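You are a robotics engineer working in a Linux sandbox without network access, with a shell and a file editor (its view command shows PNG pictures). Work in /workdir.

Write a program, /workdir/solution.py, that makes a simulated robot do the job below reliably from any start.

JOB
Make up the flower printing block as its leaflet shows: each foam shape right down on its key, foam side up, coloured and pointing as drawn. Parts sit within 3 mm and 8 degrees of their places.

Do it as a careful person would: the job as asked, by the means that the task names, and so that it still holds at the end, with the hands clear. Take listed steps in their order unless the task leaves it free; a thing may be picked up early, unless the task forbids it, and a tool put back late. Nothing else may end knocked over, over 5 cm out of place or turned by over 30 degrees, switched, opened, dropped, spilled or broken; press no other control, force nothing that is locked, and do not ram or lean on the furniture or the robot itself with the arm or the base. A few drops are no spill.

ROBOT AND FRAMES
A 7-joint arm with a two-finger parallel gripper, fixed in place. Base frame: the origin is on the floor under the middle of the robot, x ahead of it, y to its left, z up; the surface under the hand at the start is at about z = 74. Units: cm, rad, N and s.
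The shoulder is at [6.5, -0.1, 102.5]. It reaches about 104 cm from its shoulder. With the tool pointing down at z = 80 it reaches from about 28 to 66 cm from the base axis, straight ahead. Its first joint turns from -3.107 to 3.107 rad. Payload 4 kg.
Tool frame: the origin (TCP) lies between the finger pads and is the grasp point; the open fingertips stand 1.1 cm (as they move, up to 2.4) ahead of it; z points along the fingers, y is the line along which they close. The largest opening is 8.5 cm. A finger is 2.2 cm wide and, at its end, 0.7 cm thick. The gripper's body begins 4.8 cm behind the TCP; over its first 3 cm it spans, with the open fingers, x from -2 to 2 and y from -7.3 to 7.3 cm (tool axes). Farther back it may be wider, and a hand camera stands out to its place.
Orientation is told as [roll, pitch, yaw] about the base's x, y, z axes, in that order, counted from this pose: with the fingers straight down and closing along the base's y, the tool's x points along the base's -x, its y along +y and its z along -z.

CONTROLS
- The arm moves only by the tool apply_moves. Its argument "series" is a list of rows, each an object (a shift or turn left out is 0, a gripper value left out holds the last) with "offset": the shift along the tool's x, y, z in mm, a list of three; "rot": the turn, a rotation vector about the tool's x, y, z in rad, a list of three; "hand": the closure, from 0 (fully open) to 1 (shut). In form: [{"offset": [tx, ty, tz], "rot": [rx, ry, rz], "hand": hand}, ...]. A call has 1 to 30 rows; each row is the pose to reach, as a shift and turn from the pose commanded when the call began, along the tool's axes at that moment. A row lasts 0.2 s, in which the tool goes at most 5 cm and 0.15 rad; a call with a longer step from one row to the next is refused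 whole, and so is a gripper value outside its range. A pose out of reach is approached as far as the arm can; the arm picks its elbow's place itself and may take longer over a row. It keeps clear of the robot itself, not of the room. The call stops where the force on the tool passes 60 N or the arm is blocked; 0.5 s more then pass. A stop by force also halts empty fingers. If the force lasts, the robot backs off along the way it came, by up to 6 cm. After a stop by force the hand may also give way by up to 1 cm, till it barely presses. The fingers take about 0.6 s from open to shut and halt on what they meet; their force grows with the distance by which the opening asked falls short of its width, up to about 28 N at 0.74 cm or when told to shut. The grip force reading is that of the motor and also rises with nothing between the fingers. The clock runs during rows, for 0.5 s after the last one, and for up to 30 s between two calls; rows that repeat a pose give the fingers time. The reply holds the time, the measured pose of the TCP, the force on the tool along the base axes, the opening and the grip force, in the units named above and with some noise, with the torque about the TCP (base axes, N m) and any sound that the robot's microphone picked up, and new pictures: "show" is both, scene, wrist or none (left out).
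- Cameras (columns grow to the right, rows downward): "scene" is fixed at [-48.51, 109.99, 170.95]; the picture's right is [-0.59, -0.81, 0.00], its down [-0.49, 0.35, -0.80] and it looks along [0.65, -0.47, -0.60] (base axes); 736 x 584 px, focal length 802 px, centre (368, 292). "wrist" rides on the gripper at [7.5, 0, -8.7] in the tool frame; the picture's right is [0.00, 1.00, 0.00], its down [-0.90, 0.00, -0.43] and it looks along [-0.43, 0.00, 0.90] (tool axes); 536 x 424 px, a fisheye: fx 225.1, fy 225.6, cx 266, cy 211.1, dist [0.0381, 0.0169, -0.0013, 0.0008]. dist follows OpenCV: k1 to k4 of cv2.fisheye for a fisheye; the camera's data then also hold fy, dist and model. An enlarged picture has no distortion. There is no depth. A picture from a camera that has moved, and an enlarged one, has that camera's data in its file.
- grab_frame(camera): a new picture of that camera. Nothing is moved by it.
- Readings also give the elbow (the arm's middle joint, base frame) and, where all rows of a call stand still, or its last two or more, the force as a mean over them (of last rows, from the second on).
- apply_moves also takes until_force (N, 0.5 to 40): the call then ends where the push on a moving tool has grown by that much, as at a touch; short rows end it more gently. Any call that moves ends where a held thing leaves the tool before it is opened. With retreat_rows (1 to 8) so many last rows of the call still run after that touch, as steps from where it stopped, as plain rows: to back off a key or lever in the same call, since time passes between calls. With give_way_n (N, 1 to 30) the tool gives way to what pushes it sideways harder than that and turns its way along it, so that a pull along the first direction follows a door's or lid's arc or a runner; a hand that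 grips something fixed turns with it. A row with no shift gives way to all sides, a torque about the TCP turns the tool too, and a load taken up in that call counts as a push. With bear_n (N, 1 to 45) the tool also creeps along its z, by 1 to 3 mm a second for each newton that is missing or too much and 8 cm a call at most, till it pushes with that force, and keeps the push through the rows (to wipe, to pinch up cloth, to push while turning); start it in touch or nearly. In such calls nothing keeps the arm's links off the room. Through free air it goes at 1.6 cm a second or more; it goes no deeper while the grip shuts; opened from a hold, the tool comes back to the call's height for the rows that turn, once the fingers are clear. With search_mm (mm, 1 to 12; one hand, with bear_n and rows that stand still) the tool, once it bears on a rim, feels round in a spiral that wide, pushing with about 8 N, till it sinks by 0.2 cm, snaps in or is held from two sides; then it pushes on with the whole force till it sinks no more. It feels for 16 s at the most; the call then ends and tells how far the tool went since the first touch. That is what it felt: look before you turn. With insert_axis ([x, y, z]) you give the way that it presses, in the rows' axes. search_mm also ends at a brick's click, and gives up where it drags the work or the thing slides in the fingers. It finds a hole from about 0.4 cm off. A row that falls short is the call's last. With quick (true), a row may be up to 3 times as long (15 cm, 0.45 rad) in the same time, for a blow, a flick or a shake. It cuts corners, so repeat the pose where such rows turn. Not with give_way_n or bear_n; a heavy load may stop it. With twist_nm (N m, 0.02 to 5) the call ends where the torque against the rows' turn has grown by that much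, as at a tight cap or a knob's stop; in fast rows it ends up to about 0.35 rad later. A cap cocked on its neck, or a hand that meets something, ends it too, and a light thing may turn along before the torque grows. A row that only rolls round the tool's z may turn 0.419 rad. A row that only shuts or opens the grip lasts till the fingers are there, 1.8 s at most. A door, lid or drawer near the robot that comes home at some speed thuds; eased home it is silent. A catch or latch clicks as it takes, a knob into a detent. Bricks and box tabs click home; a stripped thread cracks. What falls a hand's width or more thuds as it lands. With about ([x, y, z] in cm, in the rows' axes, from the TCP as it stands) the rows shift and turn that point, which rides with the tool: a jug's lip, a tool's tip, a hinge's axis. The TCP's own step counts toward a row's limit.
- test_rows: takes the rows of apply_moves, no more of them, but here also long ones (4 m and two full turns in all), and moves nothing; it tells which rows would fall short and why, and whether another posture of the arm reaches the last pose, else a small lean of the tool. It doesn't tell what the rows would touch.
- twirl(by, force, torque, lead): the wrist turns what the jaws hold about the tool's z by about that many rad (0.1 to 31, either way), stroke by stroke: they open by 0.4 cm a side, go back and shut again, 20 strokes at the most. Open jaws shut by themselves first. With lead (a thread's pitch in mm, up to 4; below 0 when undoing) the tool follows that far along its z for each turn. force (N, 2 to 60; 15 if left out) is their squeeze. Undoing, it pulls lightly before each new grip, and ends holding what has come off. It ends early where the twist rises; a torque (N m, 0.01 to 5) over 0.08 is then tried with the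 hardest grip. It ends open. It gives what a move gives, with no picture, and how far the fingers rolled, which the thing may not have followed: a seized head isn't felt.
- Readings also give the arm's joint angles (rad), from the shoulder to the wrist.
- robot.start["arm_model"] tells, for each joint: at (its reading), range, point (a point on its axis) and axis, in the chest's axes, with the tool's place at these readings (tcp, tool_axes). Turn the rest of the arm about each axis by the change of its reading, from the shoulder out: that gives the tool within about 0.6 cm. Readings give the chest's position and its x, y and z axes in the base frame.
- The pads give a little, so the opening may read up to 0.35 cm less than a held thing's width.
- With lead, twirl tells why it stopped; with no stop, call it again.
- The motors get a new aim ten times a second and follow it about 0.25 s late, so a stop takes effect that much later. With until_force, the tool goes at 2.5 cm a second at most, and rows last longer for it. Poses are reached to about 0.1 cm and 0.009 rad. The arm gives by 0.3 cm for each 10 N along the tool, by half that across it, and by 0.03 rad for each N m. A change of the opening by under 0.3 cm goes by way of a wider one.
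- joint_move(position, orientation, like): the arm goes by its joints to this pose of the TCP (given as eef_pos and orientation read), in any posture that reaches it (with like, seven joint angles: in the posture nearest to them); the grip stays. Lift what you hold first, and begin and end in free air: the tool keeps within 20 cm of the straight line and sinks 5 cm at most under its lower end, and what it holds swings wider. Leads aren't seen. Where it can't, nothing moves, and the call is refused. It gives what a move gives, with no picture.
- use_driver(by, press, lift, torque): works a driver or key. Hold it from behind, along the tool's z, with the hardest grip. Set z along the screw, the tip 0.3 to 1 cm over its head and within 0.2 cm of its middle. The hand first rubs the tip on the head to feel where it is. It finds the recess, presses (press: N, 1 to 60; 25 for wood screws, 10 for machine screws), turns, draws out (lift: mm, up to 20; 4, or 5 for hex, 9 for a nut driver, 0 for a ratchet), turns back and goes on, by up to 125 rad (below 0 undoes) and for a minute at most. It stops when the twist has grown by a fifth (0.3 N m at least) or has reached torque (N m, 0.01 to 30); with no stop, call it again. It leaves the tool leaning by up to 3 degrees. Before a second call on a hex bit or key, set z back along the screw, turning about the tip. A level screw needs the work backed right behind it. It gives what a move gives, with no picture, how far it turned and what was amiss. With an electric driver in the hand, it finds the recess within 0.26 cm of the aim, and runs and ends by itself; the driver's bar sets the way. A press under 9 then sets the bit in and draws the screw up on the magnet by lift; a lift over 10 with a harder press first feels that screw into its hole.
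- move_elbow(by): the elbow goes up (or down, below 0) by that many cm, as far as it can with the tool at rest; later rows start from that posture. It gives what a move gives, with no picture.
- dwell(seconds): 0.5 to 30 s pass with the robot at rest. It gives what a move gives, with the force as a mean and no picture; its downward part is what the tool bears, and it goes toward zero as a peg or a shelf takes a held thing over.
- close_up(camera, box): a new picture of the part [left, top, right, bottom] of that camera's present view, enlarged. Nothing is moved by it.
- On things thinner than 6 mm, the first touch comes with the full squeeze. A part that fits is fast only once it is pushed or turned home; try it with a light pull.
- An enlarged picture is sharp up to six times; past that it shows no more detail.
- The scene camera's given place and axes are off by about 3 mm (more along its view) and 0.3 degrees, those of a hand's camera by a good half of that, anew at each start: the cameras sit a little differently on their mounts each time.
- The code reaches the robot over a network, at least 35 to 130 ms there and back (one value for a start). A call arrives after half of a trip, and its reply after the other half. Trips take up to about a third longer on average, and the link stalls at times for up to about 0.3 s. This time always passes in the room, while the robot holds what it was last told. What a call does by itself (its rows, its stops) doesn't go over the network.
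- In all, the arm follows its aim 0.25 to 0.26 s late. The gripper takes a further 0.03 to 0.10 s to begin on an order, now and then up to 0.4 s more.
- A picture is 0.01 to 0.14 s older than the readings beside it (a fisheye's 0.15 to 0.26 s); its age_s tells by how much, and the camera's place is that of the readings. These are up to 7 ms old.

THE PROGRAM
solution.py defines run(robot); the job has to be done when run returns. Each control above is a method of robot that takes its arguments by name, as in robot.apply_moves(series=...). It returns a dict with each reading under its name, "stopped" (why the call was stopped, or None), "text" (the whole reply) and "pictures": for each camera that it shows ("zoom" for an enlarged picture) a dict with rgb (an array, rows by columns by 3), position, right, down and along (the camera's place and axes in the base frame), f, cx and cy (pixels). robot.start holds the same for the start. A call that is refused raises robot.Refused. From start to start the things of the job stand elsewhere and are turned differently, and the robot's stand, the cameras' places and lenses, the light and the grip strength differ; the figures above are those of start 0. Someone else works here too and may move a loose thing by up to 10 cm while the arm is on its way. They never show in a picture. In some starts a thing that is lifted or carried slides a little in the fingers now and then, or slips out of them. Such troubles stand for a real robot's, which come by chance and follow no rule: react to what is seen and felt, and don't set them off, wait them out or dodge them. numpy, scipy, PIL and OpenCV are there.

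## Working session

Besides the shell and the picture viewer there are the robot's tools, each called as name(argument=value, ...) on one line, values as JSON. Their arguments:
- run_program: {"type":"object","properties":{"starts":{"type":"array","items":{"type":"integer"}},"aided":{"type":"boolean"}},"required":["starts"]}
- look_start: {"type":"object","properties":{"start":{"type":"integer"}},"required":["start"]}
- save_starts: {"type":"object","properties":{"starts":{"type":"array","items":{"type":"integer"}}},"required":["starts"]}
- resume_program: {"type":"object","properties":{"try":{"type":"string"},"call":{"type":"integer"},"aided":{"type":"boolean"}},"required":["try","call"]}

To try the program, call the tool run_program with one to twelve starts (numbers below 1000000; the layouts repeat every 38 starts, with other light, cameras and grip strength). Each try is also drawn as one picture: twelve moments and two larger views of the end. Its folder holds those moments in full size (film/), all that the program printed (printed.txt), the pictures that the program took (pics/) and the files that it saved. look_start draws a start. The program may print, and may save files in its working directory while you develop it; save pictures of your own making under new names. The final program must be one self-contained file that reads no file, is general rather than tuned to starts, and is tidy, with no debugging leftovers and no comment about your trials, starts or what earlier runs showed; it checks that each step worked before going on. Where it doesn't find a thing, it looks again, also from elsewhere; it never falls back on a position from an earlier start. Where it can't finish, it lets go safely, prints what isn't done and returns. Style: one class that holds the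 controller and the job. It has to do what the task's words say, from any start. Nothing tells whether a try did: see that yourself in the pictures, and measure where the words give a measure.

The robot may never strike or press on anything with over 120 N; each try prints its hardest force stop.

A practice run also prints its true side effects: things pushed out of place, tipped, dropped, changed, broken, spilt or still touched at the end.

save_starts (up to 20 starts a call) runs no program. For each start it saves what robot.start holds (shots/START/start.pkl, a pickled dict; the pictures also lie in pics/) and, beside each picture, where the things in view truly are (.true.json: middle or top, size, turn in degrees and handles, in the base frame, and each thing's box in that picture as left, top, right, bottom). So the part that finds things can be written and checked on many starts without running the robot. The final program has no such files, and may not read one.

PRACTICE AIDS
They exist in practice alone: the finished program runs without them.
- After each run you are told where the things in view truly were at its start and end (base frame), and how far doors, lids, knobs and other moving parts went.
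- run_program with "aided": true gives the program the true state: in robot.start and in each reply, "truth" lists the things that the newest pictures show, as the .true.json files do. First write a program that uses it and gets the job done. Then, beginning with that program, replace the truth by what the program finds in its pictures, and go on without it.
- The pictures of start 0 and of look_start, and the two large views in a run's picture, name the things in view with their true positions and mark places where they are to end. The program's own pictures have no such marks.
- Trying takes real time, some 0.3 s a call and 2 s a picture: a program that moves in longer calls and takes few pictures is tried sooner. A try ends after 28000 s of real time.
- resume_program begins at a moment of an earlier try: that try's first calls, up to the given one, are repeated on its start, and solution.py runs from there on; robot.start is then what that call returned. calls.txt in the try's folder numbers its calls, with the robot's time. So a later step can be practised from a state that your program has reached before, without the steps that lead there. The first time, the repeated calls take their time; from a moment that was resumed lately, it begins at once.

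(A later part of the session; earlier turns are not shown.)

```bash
            block, agrees = self.fit_block(views, with_camera=True)
            if agrees:
                self.block = block
                return
            self.mount_error, first = np.eye(4), -first
            self.find_block()
        raise RuntimeError("the hand camera could not be checked against the block")

    def recheck_block(self, view):
        """Follow the block if it has shifted. Tell whether it stands about where it did."""
        block, agrees = self.fit_block([view], with_camera=False)
        if not agrees or self.layout_score(view, block) < 7:
            self.find_block()
            return False
        change = inv(self.block) @ block
        share = 1.0 if norm(change[:2, 3]) > 0.12 or abs(yaw_of(change)) > 0.012 else 0.25
        self.block = self.block @ level_pose(share * change[:3, 3] * [1, 1, 0], share * yaw_of(change))
        return True

    def seat_of(self, place):
        """The pose of a shape that sits right down on this key."""
        return self.block @ place.key @ level_pose(HALF_THICK * UP - SHAPES[place.kind].pocket)

    # ------------------------------------------------------------------ heights

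    @staticmethod
    def cells(local_points):
        limit = 2 * MAP_HALF / MAP_CELL - 1
        return np.clip((local_points[..., :2] + MAP_HALF) / MAP_CELL, 0, limit).astype(np.int32)

    def height_map(self):
        """Heights over the block's face of the table, the board, the block and what is on its keys."""
        heights = np.full((2 * MAP_HALF[::-1] / MAP_CELL).astype(int), TABLE_Z, np.float32)
        solids = [(rectangle(BOARD_HALF), BOARD_Z), (rectangle([10.3, 7.3]), STOP_Z),
                  (rectangle([5.3, 14.3]), STOP_Z), (rectangle(BLOCK_HALF), 0.0)]
        for place in self.places:
            shape = SHAPES[place.kind]
            outline = shape.outline - shape.pocket[:2] if place.done else rectangle(KEY_HALF)
            solids.append((transform(place.key, at_height(outline, 0)),
                           2 * HALF_THICK if place.done else KEY_HEIGHT))
        for outline, z in solids:
            cv2.fillConvexPoly(heights, self.cells(outline), z)
        return heights

    def over_ground(self, heights, points):
        local = transform(inv(self.block), points)
        cells = self.cells(local)
        return local[..., 2] - heights[cells[..., 1], cells[..., 0]]

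    def obstacle_map(self, piece):
        """The height map, a little widened, with the other coloured things seen beside this piece."""
        heights = self.height_map()
        view = piece.views[0]
        coloured = np.any([self.foam_mask(view, kind) for kind in SHAPES], axis=0).astype(np.uint8)
        own = cv2.convexHull(self.project(view, transform(piece.pose, SHAPES[piece.kind].corners)).astype(np.int32))
        cv2.fillConvexPoly(coloured, own, 0)
        cv2.polylines(coloured, [own], True, 0, 13)
        coloured = cv2.morphologyEx(coloured * (1 - view.hidden), cv2.MORPH_OPEN, np.ones((7, 7), np.uint8))
        top = max(piece.pose[2, 3] + HALF_THICK, self.block[2, 3] + BOARD_Z + 2 * HALF_THICK)
        cells = self.cells(transform(inv(self.block), self.on_plane(view, np.argwhere(coloured)[:, ::-1], top)))
        np.maximum.at(heights, (cells[:, 1], cells[:, 0]), top - self.block[2, 3])
        return cv2.dilate(heights, cv2.getStructuringElement(cv2.MORPH_ELLIPSE, (5, 5)))

    # ------------------------------------------------------------------ seeing the shapes

    @staticmethod
    def foam_mask(view, kind):
        shape = SHAPES[kind]
        hue, saturation, value = cv2.split(view.hsv)
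        return ((abs((hue - shape.hue + 180) % 360 - 180) < shape.hue_range)
                & (saturation > shape.saturation) & (value > 0.03)).astype(np.uint8)

    def blobs(self, view, kind, z):
        """Patches of this shape's colour and of a possible size, taken to lie at height z."""
        mask = self.foam_mask(view, kind) * (1 - view.hidden)
        count, labels, stats, middles = cv2.connectedComponentsWithStats(mask)
        found = []
        for i in range(1, count):
            if stats[i, cv2.CC_STAT_AREA] < 25:
                continue
            patch = (labels == i).astype(np.uint8)
            contour = max(cv2.findContours(patch, cv2.RETR_EXTERNAL, cv2.CHAIN_APPROX_NONE)[0], key=len)[:, 0]
            outline = self.on_plane(view, contour, z)[:, :2].astype(np.float32)
            area, length = cv2.contourArea(outline), max(cv2.minAreaRect(outline)[1])
            if 0.25 < area < 2.0 * SHAPES[kind].area and 1.0 < length < 8.5:
                unseen = cv2.copyMakeBorder(view.hidden[2:-2, 2:-2], 2, 2, 2, 2, cv2.BORDER_CONSTANT, value=1)
                clear = cv2.dilate(unseen, np.ones((5, 5), np.uint8))[contour[:, 1], contour[:, 0]] == 0
                found.append(SimpleNamespace(
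                    view=view, mask=patch, contour=contour[clear], whole=clear.all(), pixel=middles[i],
                    position=self.on_plane(view, middles[i], z)[0], outline=outline, area=area,
                    hue=np.median(view.hsv[..., 0][patch > 0])))
        return [blob for blob in found if len(blob.contour) > 15]

    @staticmethod
    def foam_edges(shape, eye):
        """The edges that bound the visible foam, for an eye given in the shape's frame."""
        facing = ((eye[:2] - shape.outline) * shape.normals).sum(1) > 0
        top, foot = at_height(shape.outline, HALF_THICK), at_height(shape.outline, FOAM_FROM)
        rim, upright = facing != (eye[2] > HALF_THICK), facing != np.roll(facing, 1)
        return (np.vstack([top[rim], foot[facing], foot[upright]]),
                np.vstack([np.roll(top, -1, 0)[rim], np.roll(foot, -1, 0)[facing], top[upright]]))

    def contour_misfit(self, shape, guess, view, pixels):
        """Each contour pixel's distance in cm from the foam's outline, and its slope against the pose."""
        starts, ends = (transform(guess, each) for each in
                        self.foam_edges(shape, transform(inv(guess), view.pose[:3, 3])))
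        if not len(starts):
            return np.ones(len(pixels)), np.zeros((len(pixels), 6))
        first = self.project(view, starts)
        along = self.project(view, ends) - first
        apart = pixels[:, None] - first
        share = np.clip((apart * along).sum(-1) / ((along ** 2).sum(-1) + 1e-9), 0, 1)
        apart = apart - share[..., None] * along
        each, nearest = np.arange(len(pixels)), (apart ** 2).sum(-1).argmin(1)
        apart = apart[each, nearest] + 1e-9
        points = starts[nearest] + share[each, nearest, None] * (ends - starts)[nearest]
        seen = (points - view.pose[:3, 3]) @ view.pose[:3, :3]
        distance = norm(apart, axis=1)
        way = apart / distance[:, None]
        slope = np.c_[way, -(way * seen[:, :2]).sum(1) / seen[:, 2]] @ view.pose[:3, :3].T
        return distance * seen[:, 2] / view.f, np.c_[slope, np.cross(points - guess[:3, 3], slope)]

    def fit_shape(self, kind, start, blobs, slack, samples=200, scales=(0.3, 0.15, 0.06, 0.03)):
        """Fit a shape's pose to its patches. `slack` is how far it is expected to be from `start`:
        along and about the base's x, y and z."""
        guess, stiffness = start.copy(), 1 / np.square(slack)
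        contours = [blob.contour[::len(blob.contour) // samples + 1] for blob in blobs]
        for scale in np.repeat(scales, 4):
            drift = np.r_[guess[:3, 3] - start[:3, 3], turn_of(guess[:3, :3] @ start[:3, :3].T)]
            matrix, vector = np.diag(stiffness), -stiffness * drift
            for blob, pixels in zip(blobs, contours):
                distance, slope = self.contour_misfit(SHAPES[kind], guess, blob.view, pixels)
                weight = 12 / len(pixels) / (scale ** 2 + distance ** 2) / (1 + (distance / scale / 4) ** 2)
                matrix += slope.T * weight @ slope
                vector += slope.T * weight @ distance
            step = np.linalg.solve(matrix, vector)
            step /= max(1.0, norm(step[3:]) / 0.35)
            guess = pose(turn(step[3:]) @ guess[:3, :3], guess[:3, 3] + step[:3])
        return guess

    def overlap(self, kind, guess, blobs):
        """How well the foam of a shape in this pose covers its patches: 1 is perfectly."""
        shape, both, either = SHAPES[kind], 0.0, 0.0
        top, foot = at_height(shape.outline, HALF_THICK), at_height(shape.outline, FOAM_FROM)
        sides = np.stack([top, foot, np.roll(foot, -1, 0), np.roll(top, -1, 0)], 1)
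        for blob in blobs:
            view = blob.view
            eye = transform(inv(guess), view.pose[:3, 3])
            faces = list(sides[((eye[:2] - shape.outline) * shape.normals).sum(1) > 0])
            drawn = np.zeros_like(blob.mask)
            for face in faces + [top] * int(eye[2] > HALF_THICK):
                corners = np.clip(self.project(view, transform(guess, face)), -5000, 5000)
                cv2.fillConvexPoly(drawn, np.round(16 * corners).astype(np.int32), 1, shift=4)
            drawn[view.hidden > 0] = 0
            pixel_area = (norm(eye) / view.f) ** 2
            both += np.count_nonzero(drawn & blob.mask) * pixel_area
            either += np.count_nonzero(drawn | blob.mask) * pixel_area
        return both / max(either, 1e-9)

    def solve_pose(self, kind, blobs, any_side):
        """The best pose for these patches: foam up, or with `any_side` lying in any way."""
        shape = SHAPES[kind]
        middle = blobs[0].position
        if len(blobs) > 1:
            rays = [unit(self.rays(blob.view, blob.pixel)[0]) for blob in blobs]
            across = [np.eye(3) - np.outer(ray, ray) for ray in rays]
            middle = np.linalg.solve(
                sum(across) + 0.002 * np.eye(3),
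                sum(a @ blob.view.pose[:3, 3] for a, blob in zip(across, blobs)) + 0.002 * middle)
        lies = [np.eye(3)]
        if any_side:
            normals = shape.normals[np.argsort(-shape.lengths, kind="stable")[:4]]
            lies += [turn_onto(np.r_[normal, 0], -UP) for normal in normals] + [turn([np.pi, 0, 0])]
        foam_middle = np.r_[shape.outline.mean(0) / 2, 0.5]
        slack = [3, 3, 0.7, 0.7, 0.7, 2]

        def ranked(starts):
            fits = [self.fit_shape(kind, each, blobs, slack, 40, (0.3, 0.1)) for each in starts]
            return sorted(fits, key=lambda each: -self.overlap(kind, each, blobs))

        rotations = [turn(yaw * UP) @ lie for lie in lies for yaw in np.radians(np.arange(0, 360, 30))]
        best = ranked([pose(each, middle - each @ foam_middle) for each in rotations])[:3]
        leans = at_height(arc(np.arange(0, 360, 60), 0.45), 0)
        best = ranked(best + [pose(turn(lean) @ best[0][:3, :3], best[0][:3, 3]) for lean in leans])[:3]
        best = [self.fit_shape(kind, each, blobs, slack, scales=(0.1, 0.04)) for each in best]
        return max(best, key=lambda each: self.overlap(kind, each, blobs))

    def settle(self, piece):
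        """If the piece lies flat on the table or the board, refit it at exactly that height."""
        levels = self.block[2, 3] + HALF_THICK + np.array([TABLE_Z, BOARD_Z])
        level = levels[np.argmin(abs(levels - piece.pose[2, 3]))]
        start = level_pose([*piece.pose[:2, 3], level], yaw_of(piece.pose))
        starts = [start @ level_pose([0, 0, 0], np.radians(a)) for a in (-6, 0, 6)]
        fits = [self.fit_shape(piece.kind, each, piece.blobs, [2, 2, 1e-3, 1e-4, 1e-4, 1],
                               scales=(0.1, 0.03, 0.015)) for each in starts]
        misfits = [self.mean_misfit(piece.kind, each, piece.blobs) for each in fits]
        piece.flat = (min(misfits) < self.mean_misfit(piece.kind, piece.pose, piece.blobs) + 0.015
                      and tilt_of(piece.pose) < 0.2)
        if piece.flat:
            piece.pose = fits[int(np.argmin(misfits))]
        piece.match = self.overlap(piece.kind, piece.pose, piece.blobs)

    def mean_misfit(self, kind, guess, blobs):
        return np.mean([np.minimum(self.contour_misfit(SHAPES[kind], guess, blob.view, blob.contour)[0], 0.2).mean()
                        for blob in blobs])

    def is_placed(self, kind, position):
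        return any(place.done and place.kind == kind and norm((self.seat_of(place)[:3, 3] - position)[:2]) < 1.6
                   for place in self.places)

    def loose_blob(self, view, kind, position, within):
        """The patch nearest to this position that is not a shape already on its key."""
        near = [(norm(blob.position - position) + 2 * max(0, 1 - 3 * blob.area / SHAPES[kind].area), i, blob)
                for i, blob in enumerate(self.blobs(view, kind, position[2]))
                if norm(blob.position - position) < within and not self.is_placed(kind, blob.position)]
        return min(near)[2] if near else None

    def inspect(self, kind, position):
        """Look closely at a sighting. Returns the piece with its pose, or None if it isn't there."""
        for _ in range(2):
            view = self.look(position, 6.5, 20.0, opening=6.0)
            blob = self.loose_blob(view, kind, position, 8.0)
            if blob is None:
                return None
            off_middle, position = norm(blob.position - position), blob.position
            if blob.whole and off_middle < 3.0:
                break
        piece = SimpleNamespace(kind=kind, views=[view], blobs=[blob])
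        piece.pose = self.solve_pose(kind, piece.blobs, any_side=False)
        self.settle(piece)
        if not (piece.flat and piece.match > 0.93):
            spread = np.cov(blob.outline.T)
            across = np.r_[np.linalg.eigh(spread)[1][:, 0], 0]
            for side in (8.0, -8.0):
                view = self.look(position, 5.5, 19.0, aside=side * across)
                blob = self.loose_blob(view, kind, position, 3.0)
                piece.blobs += [blob] if blob else []
            piece.pose = self.solve_pose(kind, piece.blobs, any_side=True)
            self.settle(piece)
        gap = self.over_ground(self.height_map(), transform(piece.pose, SHAPES[kind].corners)).min()
        return piece if piece.match > 0.75 and -1.2 < gap < 1.5 else None

    def note_sightings(self, view):
        """Remember the loose shapes that this picture may show."""
        z = self.block[2, 3] + BOARD_Z + 1.0
        for kind, shape in SHAPES.items():
            for blob in self.blobs(view, kind, z):
                x, y, _ = transform(inv(self.block), blob.position)
                if abs(x) < BLOCK_HALF[0] and abs(y) < BLOCK_HALF[1]:
                    blob.position = self.on_plane(view, blob.pixel, self.block[2, 3] + 2 * HALF_THICK)[0]
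                if abs(x) > 46 or not -26 < y < 33 or self.is_placed(kind, blob.position):
                    continue
                solidity = blob.area / cv2.contourArea(cv2.convexHull(blob.outline))
                doubt = (0.5 * abs(np.log(blob.area / shape.area / 1.1)) + 4 * (1 - solidity)
                         + 2 * ((blob.hue - shape.hue) / shape.hue_range) ** 2 + (not blob.whole)
                         + 0.15 * max(0, abs(x) - BOARD_HALF[0] - 2))
                self.add_sighting(kind, blob.position, doubt)

    def add_sighting(self, kind, position, doubt):
        same = [each for each in self.sightings if each.kind == kind and norm(each.position - position) < 3]
        if all(doubt <= each.doubt for each in same):
            self.sightings = [each for each in self.sightings if not any(each is other for other in same)]
            self.sightings.append(SimpleNamespace(kind=kind, position=position, doubt=doubt))

    def survey(self, round_number=0):
        """Look over the whole work area; later rounds look from other sides."""
        self.sightings = []
        aside = np.r_[arc([round_number * 125], 12.0 * bool(round_number))[0], 0]
        for x, y in ((-25, -9), (-25, 14), (0, 17), (25, 14), (25, -9), (0, -9)):
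            point = transform(self.block, [x, y, BOARD_Z])
            self.note_sightings(self.look(point, 21.0, 32.0, aside=aside, opening=FULL_OPENING))

    def find(self, kind):
        """A loose piece of this kind, closely seen."""
        for round_number in range(4):
            if round_number:
                self.survey(round_number - 1)
            for _ in range(5):
                candidates = [each for each in self.sightings if each.kind == kind and each.doubt < 2 + 2 * round_number]
                if not candidates:
                    break
                sighting = min(candidates, key=lambda each: each.doubt + 0.004 * norm(each.position - self.tool[:3, 3]))
                self.sightings = [each for each in self.sightings if each is not sighting]
                piece = self.inspect(kind, sighting.position)
                if piece:
                    return piece
                if sighting.doubt < 1:
                    self.note_sightings(self.look(sighting.position, 18.0, 30.0))
        return None

    # ------------------------------------------------------------------ planning grasps

    @staticmethod
    def grips(shape):
        """The ways to pinch a shape, in its frame: the closing axis, the width and the points touched."""
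        narrowest = np.ptp(shape.outline[:, 1])
        levels = np.linspace(-HALF_THICK, HALF_THICK, 14)
        found = []
        for normal in [*shape.normals, np.array([1.0, 0.0])]:
            if any(abs(normal @ grip.axis[:2]) > 0.999 for grip in found):
                continue
            tangent = np.array([-normal[1], normal[0]])
            depth, run = shape.outline @ normal, shape.outline @ tangent
            spans = [run[depth > depth.max() - 0.01], run[depth < depth.min() + 0.01]]
            low, high = max(span.min() for span in spans), min(span.max() for span in spans)
            width = np.ptp(depth)
            skew = max(0, low - high) / width
            if skew > 0.25:
                continue
            middle = (low + high) / 2
            touched = [np.array([[*(side * normal + np.clip(middle, span.min(), span.max()) * tangent), z]
                                 for z in levels]) for side, span in zip((depth.max(), depth.min()), spans)]
            firm = high - low > 0.2 and width < narrowest + 0.05
            found.append(SimpleNamespace(
                axis=np.r_[normal, 0], width=width, touched=touched, firm=firm,
                cost=0.0 if firm else 0.4 + 0.4 * (high - low < 0.2) + 6 * skew))
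        middle = shape.pocket + np.array([[x, y, 0] for x in np.linspace(-0.5, 0.5, 5)
                                          for y in np.linspace(-0.5, 0.5, 14) * narrowest * 0.9])
        found.append(SimpleNamespace(axis=UP, width=2 * HALF_THICK, firm=False, cost=0.3,
                                     touched=[middle + HALF_THICK * UP, middle - HALF_THICK * UP]))
        return found

    def set_down_leans(self, kind, hold, width):
        """Ways to lean the hand so that the held piece comes down as nearly foam up as may be:
        costs, and the directions in the tool frame that then point up."""
        normal = hold[:3, 2]
        leans = np.vstack([arc(np.arange(0, 360, 10), 1.0) * angle for angle in np.radians(np.arange(5, 66, 5))])
        ups = np.vstack([normal, -UP, Rotation.from_rotvec(at_height(leans, 0)).apply(-UP)])
        hand = np.vstack([self.hand_points(width), self.hand_points(width + 0.8)])
        margin = 0.08 + 0.12 * np.maximum(0, -hand[:, 2:])
        drop = (transform(hold, SHAPES[kind].corners) @ ups.T).min(0) - (hand @ ups.T - margin).min(0)
        left = np.arccos(np.clip(ups @ normal, -1, 1))
        lean = np.arccos(np.clip(-ups[:, 2], -1, 1))
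        costs = (np.minimum(left / 0.6, 2) ** 2 + 2 * left + 0.5 * lean ** 2 + 100 * (lean > 1.15)
                 + 4 * np.maximum(drop, 0) + 100 * (drop > 0.6))
        return costs, ups

    def grasp_attitudes(self, piece):
        """Every attitude of the hand worth trying on this piece, the most natural first."""
        rotation, found = piece.pose[:3, :3], []
        for grip in self.grips(SHAPES[piece.kind]):
            axis = rotation @ grip.axis
            if abs(axis[2]) > 0.7:
                continue
            middle = transform(piece.pose, np.mean(grip.touched, axis=(0, 1)))
            down = unit(axis * axis[2] - UP)
            square = np.arctan2(np.cross(down, -rotation[:, 2]) @ axis, -down @ rotation[:, 2])
            pitches = [*np.radians([0, 8, -8, 16, -16, 25, -25, 35, -35, 45, -45, 55, -55])]
            pitches += [square] * int(0.05 < abs(square) < 0.9)
            for pitch in pitches:
                for roll in np.radians([0, 7, -7, 14, -14]):
                    along = turn(pitch * axis) @ down
                    x_axis = np.cross(axis, along)
                    attitude = turn(roll * x_axis) @ np.c_[x_axis, axis, along]
                    cost = grip.cost + 0.8 * tilt_of(-attitude) + 5 * abs(roll)
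                    direct = piece.flat and grip.firm and pitch == roll == 0
                    for flip in (1, -1):
                        found.append(SimpleNamespace(
                            grip=grip, middle=middle, attitude=attitude * [flip, flip, 1],
                            direct=direct, cost=cost + 2 * (not direct)))
        return sorted(found, key=lambda each: each.cost)

    def deepest_grasp(self, piece, option, heights):
        """The best free place for the fingers in this attitude, with its cost; None if there is none."""
        grip, attitude = option.grip, option.attitude
        touched = [(transform(piece.pose, side) - option.middle) @ attitude for side in grip.touched]
        tip = self.tip(grip.width)
        lowest = min(side[:, 2].max() for side in touched)
        places = np.array([(x, 0, lowest - short - tip) for x in (0, 0.45, -0.45)
                           for short in np.arange(0.0, 1.3, 0.05)])
        reach = np.min([np.where(abs(side[:, 0] - places[:, :1]) < 1.0,
                                 np.clip(places[:, 2:] + tip - side[:, 2], 0, 1), 0).max(1)
                        * np.mean((abs(side[:, 0] - places[:, :1]) < 1.0), axis=1) ** 0.5
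                        for side in touched], axis=0)
        best = None
        for room, penalty in ((0.7, 0.0), (0.35, 0.5)):
            opening = min(grip.width + 2 * room, FULL_OPENING)
            hand = np.vstack([self.hand_points(opening), self.hand_points(grip.width)])
            margin = 0.18 + 0.15 * np.maximum(0, -hand[:, 2])
            points = option.middle + (places[:, None] + hand) @ attitude.T
            free = (self.over_ground(heights, points) > margin).all(1) & (reach > 0.35)
            costs = penalty + 5 * (1 - reach) ** 1.5 + 0.5 * abs(places[:, 0]) - 0.01 * places[:, 2]
            for i in np.flatnonzero(free):
                if best is None or costs[i] < best.cost:
                    best = SimpleNamespace(tool=pose(attitude, option.middle + attitude @ places[i]), cost=costs[i],
                                           opening=opening, width=grip.width, direct=option.direct and reach[i] > 0.8)
        return best

    def plan_grasps(self, piece, place):
        """Grasps for this piece, best first. A direct one also suits setting it on its key."""
        heights, spin, plans = self.obstacle_map(piece), self.spin(), []
        for option in self.grasp_attitudes(piece):
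            if len(plans) >= 6 and option.cost > sorted(plan.cost for plan in plans)[1]:
                break
            rough = pose(option.attitude, option.middle - 1.9 * option.attitude[:, 2])
            if not (self.in_reach(rough) and self.in_reach(self.backed_off(rough))):
                continue
            plan = self.deepest_grasp(piece, option, heights)
            if plan is None:
                continue
            hold = inv(plan.tool) @ piece.pose
            plan.direct = plan.direct and bool(self.seating_poses(place, hold))
            plan.cost += option.cost + 0.12 * abs(self.to_polar(plan.tool)[3] - spin)
            if plan.direct:
                plan.cost += 0.05 * min(abs(self.to_polar(each)[3] - self.to_polar(plan.tool)[3])
                                        for each in self.seating_poses(place, hold))
            else:
                plan.cost += 2 * option.direct + self.set_down_leans(piece.kind, hold, plan.width)[0].min()
            plans.append(plan)
        return sorted(plans, key=lambda plan: plan.cost)

    @staticmethod
    def backed_off(tool, distance=3.2):
        return shifted(tool, -distance * tool[:3, 2])

    def seating_poses(self, place, hold):
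        """The reachable tool poses that put the held piece on its key."""
        symmetry = SHAPES[place.kind].symmetry
        tools = [self.seat_of(place) @ level_pose([0, 0, 0], 2 * np.pi * i / symmetry) @ inv(hold)
                 for i in range(symmetry)]
        return [tool for tool in tools if self.in_reach(tool)]

    # ------------------------------------------------------------------ handling

    def pick(self, piece, place):
        """Take the piece up. Returns its pose in the tool frame and whether it can go straight to its key."""
        for _ in range(3):
            plans = self.plan_grasps(piece, place)[:8]
            plan = next((each for each in plans
                         if self.can_go(*self.way_to(self.backed_off(each.tool)), each.tool)), None)
            if plan is None:
                raise RuntimeError("no way to grasp the " + piece.kind)
            self.travel(self.backed_off(plan.tool), plan.opening)
            before = piece.pose
            self.confirm(piece)
            change = inv(before) @ piece.pose
            if piece.flat and plan.direct or norm(change[:3, 3]) < 0.3 and tilt_of(change) < 0.1:
                break
        grasp = piece.pose @ inv(before) @ plan.tool
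        self.move(self.backed_off(grasp, 1.8))
        if self.feel(grasp, force=5.0, step=0.3):
            if (grasp[:3, 3] - self.tool[:3, 3]) @ grasp[:3, 2] > 0.35:
                raise RuntimeError("the fingers met something on the way down")
            self.move(self.backed_off(self.tool, 0.15))
        hold = inv(self.tool) @ piece.pose
        hold[1, 3] = (inv(grasp) @ piece.pose)[1, 3]
        self.set_opening(plan.width - SQUEEZE)
        if abs(self.opening - plan.width) > 0.35:
            raise RuntimeError("the fingers did not close on the " + piece.kind)
        self.held = piece.kind
        self.move(shifted(self.tool, 1.5 * UP), self.raised(self.tool), step=1.5)
        return hold, plan.direct and piece.flat

    def confirm(self, piece):
        """Look once more from just above the piece, and refine its pose."""
        view = self.zoom(piece.pose[:3, 3], 4.5)
        blob = self.loose_blob(view, piece.kind, transform(piece.pose, 0.5 * UP), 2.0)
        if blob is None:
            if tilt_of(piece.pose) > 1.0:
                return
            raise RuntimeError("the %s is no longer where it was" % piece.kind)
        piece.blobs.append(blob)
        piece.pose = self.fit_shape(piece.kind, piece.pose, piece.blobs, [1, 1, 1, 0.5, 0.5, 0.5])
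        self.settle(piece)
        if piece.match < 0.75:
            raise RuntimeError("the %s is no longer where it was" % piece.kind)

    def see_hold(self, kind, hold):
        """The held piece's pose in the tool frame, and whether it is still as it was gripped."""
        view = self.zoom(transform(self.tool @ hold, 0.5 * UP), 4.0)
        view.pose = inv(view.tool) @ view.pose
        mask = self.foam_mask(view, kind) * (1 - view.hidden)
        near = np.zeros_like(mask)
        around = transform(hold, SHAPES[kind].corners * [1.15, 1.25, 1] + 0.4 * np.sign(SHAPES[kind].corners))
        cv2.fillConvexPoly(near, cv2.convexHull(self.project(view, around).astype(np.int32)), 1)
        mask = cv2.morphologyEx(mask * near, cv2.MORPH_OPEN, np.ones((5, 5), np.uint8))
        contours = cv2.findContours(mask, cv2.RETR_EXTERNAL, cv2.CHAIN_APPROX_NONE)[0]
        unseen = cv2.dilate(view.hidden | (1 - near), np.ones((7, 7), np.uint8))
        contour = np.vstack([each[:, 0] for each in contours] + [np.zeros((0, 2), int)])
        contour = contour[unseen[contour[:, 1], contour[:, 0]] == 0]
        if len(contour) < 60:
            return hold, False
        blobs = [SimpleNamespace(view=view, mask=mask, contour=contour)]
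        kept = self.fit_shape(kind, hold, blobs, [0.5, 0.1, 0.01, 0.01, 0.01, 0.3], scales=(0.3, 0.1, 0.04, 0.02))
        free = self.fit_shape(kind, kept, blobs, [1, 0.2, 0.3, 0.05, 0.4, 0.4], scales=(0.2, 0.08, 0.03, 0.02))
        misfits = [self.mean_misfit(kind, each, blobs) for each in (kept, free)]
        self.debug_hold(kind, hold, kept, free, misfits, blobs)
        if misfits[0] < misfits[1] + 0.015 and misfits[0] < 0.07:
            return kept, True
        return (free if misfits[1] < 0.07 else hold), False

    def free_spots(self, near):
        """Places on the board, clear of the other shapes, the nearest first."""
        spots = transform(self.block, [(side * x, y, BOARD_Z) for side in (1, -1)
                                       for x in (15.5, 18, 20.5, 23) for y in np.arange(-10, 11, 2.5)])
        others = np.array([each.position for each in self.sightings if each.doubt < 3] + [[0, 0, 0]])
        room = norm(spots[:, None, :2] - others[:, :2], axis=2).min(1)
        radius = norm((spots - self.shoulder)[:, :2], axis=1)
        costs = (3 * np.maximum(0, 8.0 - room) + 0.05 * norm(spots - near, axis=1)
                 + 0.3 * np.maximum(0, abs(radius - 47) - 10))
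        return spots[np.argsort(costs)]

    def set_down(self, kind, hold):
        """Lay the held piece on a free part of the board, foam up if the grip allows it."""
        width, spin = self.opening, self.spin()
        costs, ups = self.set_down_leans(kind, hold, width)
        corners, hand = transform(hold, SHAPES[kind].corners), self.hand_points(width + 0.8)
        heights, options = self.height_map(), []
        for rank, spot in enumerate(self.free_spots(self.tool[:3, 3])[:6]):
            for i in np.argsort(costs)[:12]:
                for yaw in np.radians(np.arange(0, 360, 20)):
                    rotation = turn(yaw * UP) @ TOOL_DOWN @ turn_onto(ups[i], -UP)
                    position = spot - rotation @ hold[:3, 3] * [1, 1, 0]
                    position[2] -= min((np.vstack([corners, hand]) @ rotation[2]).min(), 9)
                    tool = pose(rotation, position)
                    if (self.in_reach(tool) and self.in_reach(self.raised(self.backed_off(tool)))
                            and self.over_ground(heights, transform(tool, hand)).min() > -0.05):
                        polar = self.to_polar(tool)
                        options.append((costs[i] + 0.3 * rank + 0.1 * abs(polar[3] - spin)
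                                        + 0.4 * max(0, abs(polar[3]) - 2) * (1 + 3 * norm(polar[4:])),
                                        len(options), tool, spot))
        for _, _, tool, spot in sorted(options)[:12]:
            if self.can_go(*self.way_to(tool), self.backed_off(tool)):
                self.travel(shifted(tool, 1.0 * UP))
                self.feel(shifted(tool, -0.8 * UP), force=3.0, step=0.15)
                self.move(shifted(self.tool, 0.05 * UP))
                self.let_go(0.4)
                self.add_sighting(kind, spot + UP, -1.0)
                return
        raise RuntimeError("no free place to lay the %s down" % kind)

    def let_go(self, room):
        self.set_opening(self.opening + 2 * room)
        self.held = None
        self.move(self.backed_off(self.tool, 2.5), step=0.8)

    def press_on(self, tool):
        """Lower the held piece onto its key. Returns how far above its seat it came to rest."""
        self.feel(shifted(tool, -0.3 * UP), force=6.0, step=0.1)
        return self.tool[2, 3] - tool[2, 3]

    def seat(self, place, hold):
        """Set the held piece on its key. Returns its hold if it is still in the hand, else None."""
        spin = self.spin()
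        tools = sorted(self.seating_poses(place, hold), key=lambda each: abs(self.to_polar(each)[3] - spin))
        self.travel(shifted(tools[0], 1.9 * UP))
        hold, steady = self.see_hold(place.kind, hold)
        tools = self.seating_poses(place, hold)
        if not steady or not tools:
            return hold
        spins = np.array([self.to_polar(each)[3] for each in tools]) - self.spin()
        if place.kind == "centre":
            # Its slot can't be seen from above, but lies along a pair of corners: try each pair.
            onward = -np.sign(self.spin()) * spins
            tools = [tools[i] for i in np.argsort(onward) if -0.16 < onward[i] < np.pi - 0.16]
        else:
            tools = [tools[int(np.argmin(abs(spins)))]]
        for tool in tools:
            self.move(shifted(self.tool, max(0, tool[2, 3] + KEY_HEIGHT + 0.25 - self.tool[2, 3]) * UP),
                      shifted(tool, (KEY_HEIGHT + 0.25) * UP))
            gap = self.press_on(tool)
            self.debug("press", gap, tool)
            if 0.2 < gap < KEY_HEIGHT - 0.1 or 0.2 < gap and len(tools) == 1:
                self.read(self.robot.apply_moves(series=self.rows([self.tool] * 3), bear_n=12, search_mm=3))
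                gap = self.tool[2, 3] - tool[2, 3]
                self.debug("search", gap, tool)
            if gap < 0.2:
                self.feel(shifted(self.tool, -0.6 * UP), force=10.0, step=0.1)
                self.debug("home", self.tool[2, 3] - tool[2, 3], tool)
                self.let_go(0.4)
                return None
        self.move(shifted(self.tool, 1.5 * UP))
        return hold

    # ------------------------------------------------------------------ the job

    def seat_errors(self, place, views):
        """How far the shape on this key is from its seat: sideways, in height, in heading and in tilt."""
        seat = self.seat_of(place)
        top = transform(seat, HALF_THICK * UP)
        blobs = []
        for view in views:
            near = [blob for blob in self.blobs(view, place.kind, top[2]) if norm(blob.position - top) < 1.5]
            blobs += [max(near, key=lambda blob: blob.area)] if near else []
        if not blobs:
            return np.full(4, np.inf)
        found = self.fit_shape(place.kind, seat, blobs, [1, 1, 0.3, 0.15, 0.15, 0.5])
        if self.overlap(place.kind, found, blobs) < 0.85:
            return np.full(4, np.inf)
        error = inv(seat) @ found
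        heading = 0.0 if place.kind == "centre" else abs(yaw_of(error))
        return np.array([norm(error[:2, 3]), error[2, 3], heading, tilt_of(error)])

    def check_places(self, places):
        """Look at these places from two sides, and note which of them hold their shapes properly."""
        middle = np.mean([self.seat_of(place)[:3, 3] for place in places], axis=0)
        radius = 4.5 + max(norm(self.seat_of(place)[:3, 3] - middle) for place in places)
        across = unit(np.cross(UP, middle - self.shoulder))
        views = [self.look(middle, radius, 16 + radius, aside=side * across, opening=6.0) for side in (7.0, -7.0)]
        for place in places:
            errors = self.seat_errors(place, views)
            self.debug("check " + place.kind, errors.round(3), None)
            place.done = bool(np.all(errors < [0.25, 0.2, 0.12, 0.1]))
            if not place.done and np.isfinite(errors[0]):
                self.add_sighting(place.kind, transform(self.seat_of(place), HALF_THICK * UP), -1.0)

    def fill(self, place):
        """One attempt at one place: fetch a piece, and set it on the key or lay it ready for that."""
        piece = self.find(place.kind)
        if piece is None:
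            raise LookupError("no loose %s is to be seen" % place.kind)
        try:
            hold, direct = self.pick(piece, place)
            hold = self.seat(place, hold) if direct else self.see_hold(place.kind, hold)[0]
            if hold is not None:
                self.set_down(place.kind, hold)
                return
        except (RuntimeError, self.robot.Refused) as trouble:
            print("Trying again:", trouble)
            self.recover(piece)
            return
        self.check_places([place])
        self.recheck_block(self.look_at_block())

    def recover(self, piece):
        """Free the hand after a mishap and look where the piece has got to."""
        point = self.tool[:3, 3] * [1, 1, 0] + (self.block[2, 3] + BOARD_Z) * UP
        self.empty_hand()
        self.note_sightings(self.look(point, 18.0, 30.0, opening=FULL_OPENING))

    def empty_hand(self):
        self.let_go(0.4)

    def debug(self, *a):
        pass

    def debug_hold(self, *a):
        pass

    def run(self):
        self.find_block()
        self.calibrate()
        self.survey()
        for place in self.places:
            for _ in range(8):
                if not place.done:
                    self.fill(place)
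        self.check_places(self.places)
        print([place.done for place in self.places])
        self.travel(shifted(self.tool, 5 * UP))


def run(robot):
    FlowerBlockJob(robot).run()
E
cat > dev/hook.py <<'E'


import pickle, time, traceback
NAMES={'centre':'flower centre','purple petal':'purple petal','pink petal':'pink petal','pot':'pot shape','leaf':'leaf shape','stem':'flower stem','raindrop':'raindrop shape'}
class Spy:
    def __init__(s,robot):
        s._r=robot; s.start=robot.start; s.Refused=robot.Refused; s.truth=robot.start.get('truth'); s.t=0; s.n=0; s.last=None
    def __getattr__(s,k):
        def f(**kw):
            r=getattr(s._r,k)(**kw); s.n+=1
            if r.get('truth'): s.truth=r['truth']
            s.t=r.get('t',s.t); s.last=r
            if k=='test_rows' and 'fall short' in r['text']: print('   test_rows:',r['text'][:170])
            if kw.get('search_mm'): print('   search:',r['text'].split('\n')[-1][:250])
            return r
        return f
class Dev(FlowerBlockJob):
    log=[]; tag=''
    def p(s,*a): print(f'[{s.robot.t:.0f}s c{s.robot.n}]',*a)
    def as_view(s,picture,camera):
        v=super().as_view(picture,camera)
        st=[f.name for f in traceback.extract_stack() if f.name not in('zoom','look','as_view','look_at_block')]
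        s.log.append(dict(png=cv2.imencode('.png',picture['rgb'])[1],tag=st[-1]+' '+s.tag,pic={k:x for k,x in picture.items() if k!='rgb'},camera=camera,tool=s.tool,opening=s.opening,truth=s.robot.truth,block=s.block,mount_error=s.mount_error,mount=s.mount(),done=[p.done for p in s.places],n=s.robot.n))
        return v
    def true(s,kind,X):
        T=[t for t in (s.robot.truth or []) if t['name']==NAMES[kind]]
        if not T: return ''
        t=min(T,key=lambda t:norm(np.array(t['centre'])-X[:3,3]))
        per=360/SHAPES[kind].symmetry
        return f"| err {(X[:3,3]-t['centre']).round(2)} dyaw {(np.degrees(np.arctan2(X[1,0],X[0,0]))-t['yaw']+per/2)%per-per/2:.1f} true tilt {t['tilt']}"
    def calibrate(s):
        s.p('coarse',s.block[:3,3].round(2),round(np.degrees(yaw_of(s.block)),2))
        super().calibrate()
        s.p('block',s.block[:3,3].round(3),round(np.degrees(yaw_of(s.block)),2),'mount',s.mount_error[:3,3].round(3),turn_of(s.mount_error[:3,:3]).round(4))
    def recheck_block(s,view):
        b,ok=s.fit_block([view],False); c=inv(s.block)@b
        if not ok or norm(c[:2,3])>0.06: s.p('  block change',ok,c[:2,3].round(2),round(np.degrees(yaw_of(c)),2))
        return super().recheck_block(view)
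    def survey(s,*a):
        super().survey(*a)
        s.p('survey',a,'; '.join(f"{e.kind[:4]} {transform(inv(s.block),e.position)[:2].round().astype(int).tolist()} {e.doubt:.1f}" for e in sorted(s.sightings,key=lambda e:(e.kind,e.doubt)) if e.doubt<3))
    def inspect(s,kind,position):
        s.tag=kind; i=len(s.log); pc=super().inspect(kind,position)
        if pc is None: s.p('inspect',kind,'NONE at',transform(inv(s.block),position)[:2].round(1),'pic',i)
        else: s.p('inspect',kind,transform(inv(s.block),pc.pose[:3,3]).round(1),f'tilt {np.degrees(tilt_of(pc.pose)):.0f} flat {pc.flat} match {pc.match:.2f} pic {i}',s.true(kind,pc.pose))
        return pc
    def plan_grasps(s,piece,place):
        t=time.process_time(); P=super().plan_grasps(piece,place)
        if not P: s.p('  no plans')
        elif not P[0].direct or P[0].cost>1: q=P[0]; s.p(f'  plan n{len(P)} cost {q.cost:.2f} w {q.width:.2f} open {q.opening:.1f} direct {q.direct} lean {np.degrees(tilt_of(-q.tool)):.0f} cpu {time.process_time()-t:.1f}')
        return P
    def confirm(s,pc):
        super().confirm(pc)
        if not pc.flat or pc.match<.95: s.p(f'  confirm tilt {np.degrees(tilt_of(pc.pose)):.0f} flat {pc.flat} match {pc.match:.2f}',s.true(pc.kind,pc.pose))
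    def debug_hold(s,kind,hold,kept,free,m,blobs):
        d=lambda X:np.r_[(X[:3,3]-hold[:3,3]).round(2),np.degrees(turn_of(X[:3,:3]@hold[:3,:3].T)).round(1)].tolist()
        s.log[-1].update(hold=hold,kind=kind)
        s.p('  hold kept',d(kept),'free',d(free),np.round(m,3),'pic',len(s.log)-1,s.true(kind,s.tool@kept))
    def debug(s,what,v,tool):
        if tool is None: s.p('  '+what,v)
        else: s.p(f'  {what} gap {v:.2f} dxy',(s.tool[:2,3]-tool[:2,3]).round(2),'F',s.force)
    def set_down(s,kind,hold):
        super().set_down(kind,hold); s.p(f'  set down, lean {np.degrees(tilt_of(-s.tool)):.0f}')
def run(robot):
    job=Dev(Spy(robot))
    try: job.run()
    finally:
        pickle.dump(job.log,open('log.pkl','wb')); job.p('END')
E
cat core.py dev/hook.py > solution.py
cat > dev/off.py <<'E'
import sys,pickle; sys.path.insert(0,'/workdir')
from core import *
np.set_printoptions(suppress=True,linewidth=200)
def job_for(start):
    d=pickle.load(open(f'/workdir/shots/{start}/start.pkl','rb'))
    if 'pictures' not in d: d['pictures']={'scene':d['scene'],'wrist':d['wrist']}
    return FlowerBlockJob(SimpleNamespace(start=d,Refused=ValueError))
def view_of(j,z):
    j.tool=z['tool'];j.opening=z['opening'];j.block=z['block'];j.mount_error=z['mount_error'];j.mounts=[z['mount']]*50
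    for p,d in zip(j.places,z['done']): p.done=d
    return j.as_view(dict(z['pic'],rgb=cv2.imdecode(z['png'],1)),z['camera'])
def draw(j,v,kind,T,col=(255,255,255),im=None):
    if im is None: im=(255*(v.rgb[...,::-1]/255.)**.6).astype(np.uint8).copy()
    a,b=j.foam_edges(SHAPES[kind],transform(inv(T),v.pose[:3,3]))
    for p,q in zip(j.project(v,transform(T,a)),j.project(v,transform(T,b))): cv2.line(im,tuple((p*16).astype(int).tolist()),tuple((q*16).astype(int).tolist()),col,1,cv2.LINE_AA,4)
    return im
E
cat > dev/t1.py <<'E'
from off import *
import time,json
for i in range(28):
    j=job_for(i); t=time.time()
    sc,B=j.match_block(j.as_view(j.cameras['scene'],'scene'))
    b=[t for t in json.load(open(f'/workdir/shots/{i}/pics/000_scene.true.json'))['things'] if t['name']=='printing block']
    print(i,round(sc,2),B[:2,3],round(np.degrees(yaw_of(B))),b[0]['centre'][:2] if b else '',round(time.time()-t,1),end=' | ')
print()
# pocket offsets and fits
L=pickle.load(open('/workdir/runs/007_start7/log.pkl','rb'))
j=job_for(7); j.mount_error=pose(turn([.0001,.0019,-.0076]),[.203,-.13,-.154]); j.block=level_pose([47.47,2.01,76.5],-np.pi/2)
K={'flower centre':'centre','pink petal':'pink petal','leaf shape':'leaf','pot shape':'pot','flower stem':'stem','raindrop shape':'raindrop'}
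for k in (10,14,18,22,26,30):
    kind=K[L[k]['tag']]; t=min([t for t in L[k]['truth'] if t['name']==L[k]['tag']],key=lambda t:norm(np.array(t['centre'][:2])-L[k]['p'][:2]))
    bl=[]
    for z in L[k:k+2]:
        j.tool=pose(z['R'],z['p']);j.opening=z['w']; v=j.as_view(z,'wrist'); bl.append(j.loose_blob(v,kind,np.array(t['centre'])+[0,0,.6],3))
    for b in (bl[:1],bl):
        t0=time.time();pc=SimpleNamespace(kind=kind,blobs=b,pose=j.solve_pose(kind,b,len(b)>1)); T=pc.pose; j.settle(pc)
        print(kind,len(b),(T[:3,3]-t['centre']).round(2),np.degrees(tilt_of(T)).round(1),round(j.mean_misfit(kind,T,b),3),'|',pc.flat,(pc.pose[:3,3]-t['centre']).round(2),round(np.degrees(yaw_of(pc.pose))-t['yaw'],1),round(pc.match,3),round(j.mean_misfit(kind,pc.pose,b),3),round(time.time()-t0,1))
E
cd dev; python3 t1.py
```

```text
0 0.82 [42.  37.5] 135 [42.8, 38.5] 0.8 | 1 0.88 [52.5 16. ] 90  0.8 | 2 0.86 [36. 46.] 135 [35.7, 45.6] 0.8 | 3 0.89 [35.  44.5] 135 [35.7, 45.6] 0.8 | 4 0.87 [42. 33.] 90  0.8 | 5 0.84 [35.5 45.5] 135 [35.7, 45.6] 0.8 | 6 0.84 [46.5 43.5] 135  0.8 | 7 0.85 [46.5  2. ] 90 [47.5, 2.0] 0.8 | 8 0.89 [32.5 42. ] 135  0.8 | 9 0.92 [48.   6.5] 90  0.8 | 10 0.88 [53.  15.5] 90 [52.5, 17.0] 0.8 | 11 0.79 [35.5 39. ] 135 [35.7, 38.5] 0.7 | 12 0.87 [39.  35.5] 135  0.8 | 13 0.83 [37.5 50. ] 135 [39.2, 49.1] 0.8 | 14 0.81 [48.  2.] 90 [47.5, 2.0] 0.8 | 15 0.84 [35.5 46. ] 135  0.8 | 16 0.88 [31.  49.5] 135 [32.2, 49.1] 0.7 | 17 0.86 [48.5 -3.5] 90  0.7 | 18 0.91 [32.5 49.5] 135 [32.2, 49.1] 0.8 | 19 0.88 [47.5  2. ] 90 [47.5, 2.0] 0.8 | 20 0.8 [47.  7.] 90 [47.5, 7.0] 0.7 | 21 0.88 [48. -3.] 90 [47.5, -3.0] 0.7 | 22 0.83 [47.  7.] 90 [47.5, 7.0] 0.7 | 23 0.77 [46.5 12.5] 90 [47.5, 12.0] 0.8 | 24 0.83 [39.5 41.5] 135 [39.2, 42.1] 0.8 | 25 0.86 [28. 46.] 135  0.7 | 26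 0.88 [35. 39.] 135 [35.7, 38.5] 0.7 | 27 0.84 [25.  48.5] 135 [25.1, 49.1] 0.7 | 
centre 1 [-0.03  0.04  0.08] 2.0 0.006 | True [-0.03  0.02  0.05] -54.5 0.992 0.008 0.1
centre 2 [-0.02  0.03  0.08] 2.2 0.01 | True [-0.02  0.01  0.05] -198.2 0.988 0.011 0.3
pink petal 1 [-0.05  0.02 -0.05] 1.5 0.005 | True [-0.03 -0.    0.05] -0.2 0.982 0.012 0.1
pink petal 2 [-0.04  0.02 -0.05] 2.7 0.005 | True [-0.03 -0.01  0.05] -0.2 0.982 0.012 0.3
leaf 1 [ 0.01 -0.03 -0.13] 2.3 0.006 | True [0.01 0.   0.05] 0.0 0.979 0.015 0.1
leaf 2 [-0.01 -0.03 -0.08] 2.3 0.018 | True [-0.01  0.01  0.05] 179.3 0.973 0.02 0.3
pot 1 [-0.02 -0.03  0.04] 1.9 0.006 | True [-0.03 -0.03  0.05] 0.6 0.99 0.011 0.1
pot 2 [-0.02 -0.03  0.03] 1.8 0.006 | True [-0.03 -0.03  0.05] 0.6 0.989 0.012 0.3
stem 1 [-0.01 -0.04  0.13] 3.8 0.008 | True [-0.01  0.02  0.05] 180.1 0.975 0.015 0.1
stem 2 [-0.01 -0.04  0.18] 4.1 0.011 | True [-0.01  0.02  0.05] 180.1 0.974 0.015 0.3
raindrop 1 [-0.06  0.08 -0.16] 2.5 0.004 | True [-0.05  0.04  0.05] 0.4 0.973 0.015 0.1
raindrop 2 [-0.04  0.08 -0.17] 2.5 0.007 | True [-0.06  0.04  0.05] 0.6 0.973 0.016 0.3
```

```bash
cd /workdir && wc -l core.py dev/*.py && ls runs
```

```text
 1169 core.py
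   69 dev/cal1.py
   39 dev/col.py
   25 dev/e1.py
   36 dev/e2.py
   22 dev/geo1.py
   19 dev/geo2.py
   68 dev/hook.py
   68 dev/lib0.py
   12 dev/masks.py
   16 dev/off.py
   20 dev/t1.py
 1563 total
003_start7
004_start7
005_start7
006_start7
007_start7
```

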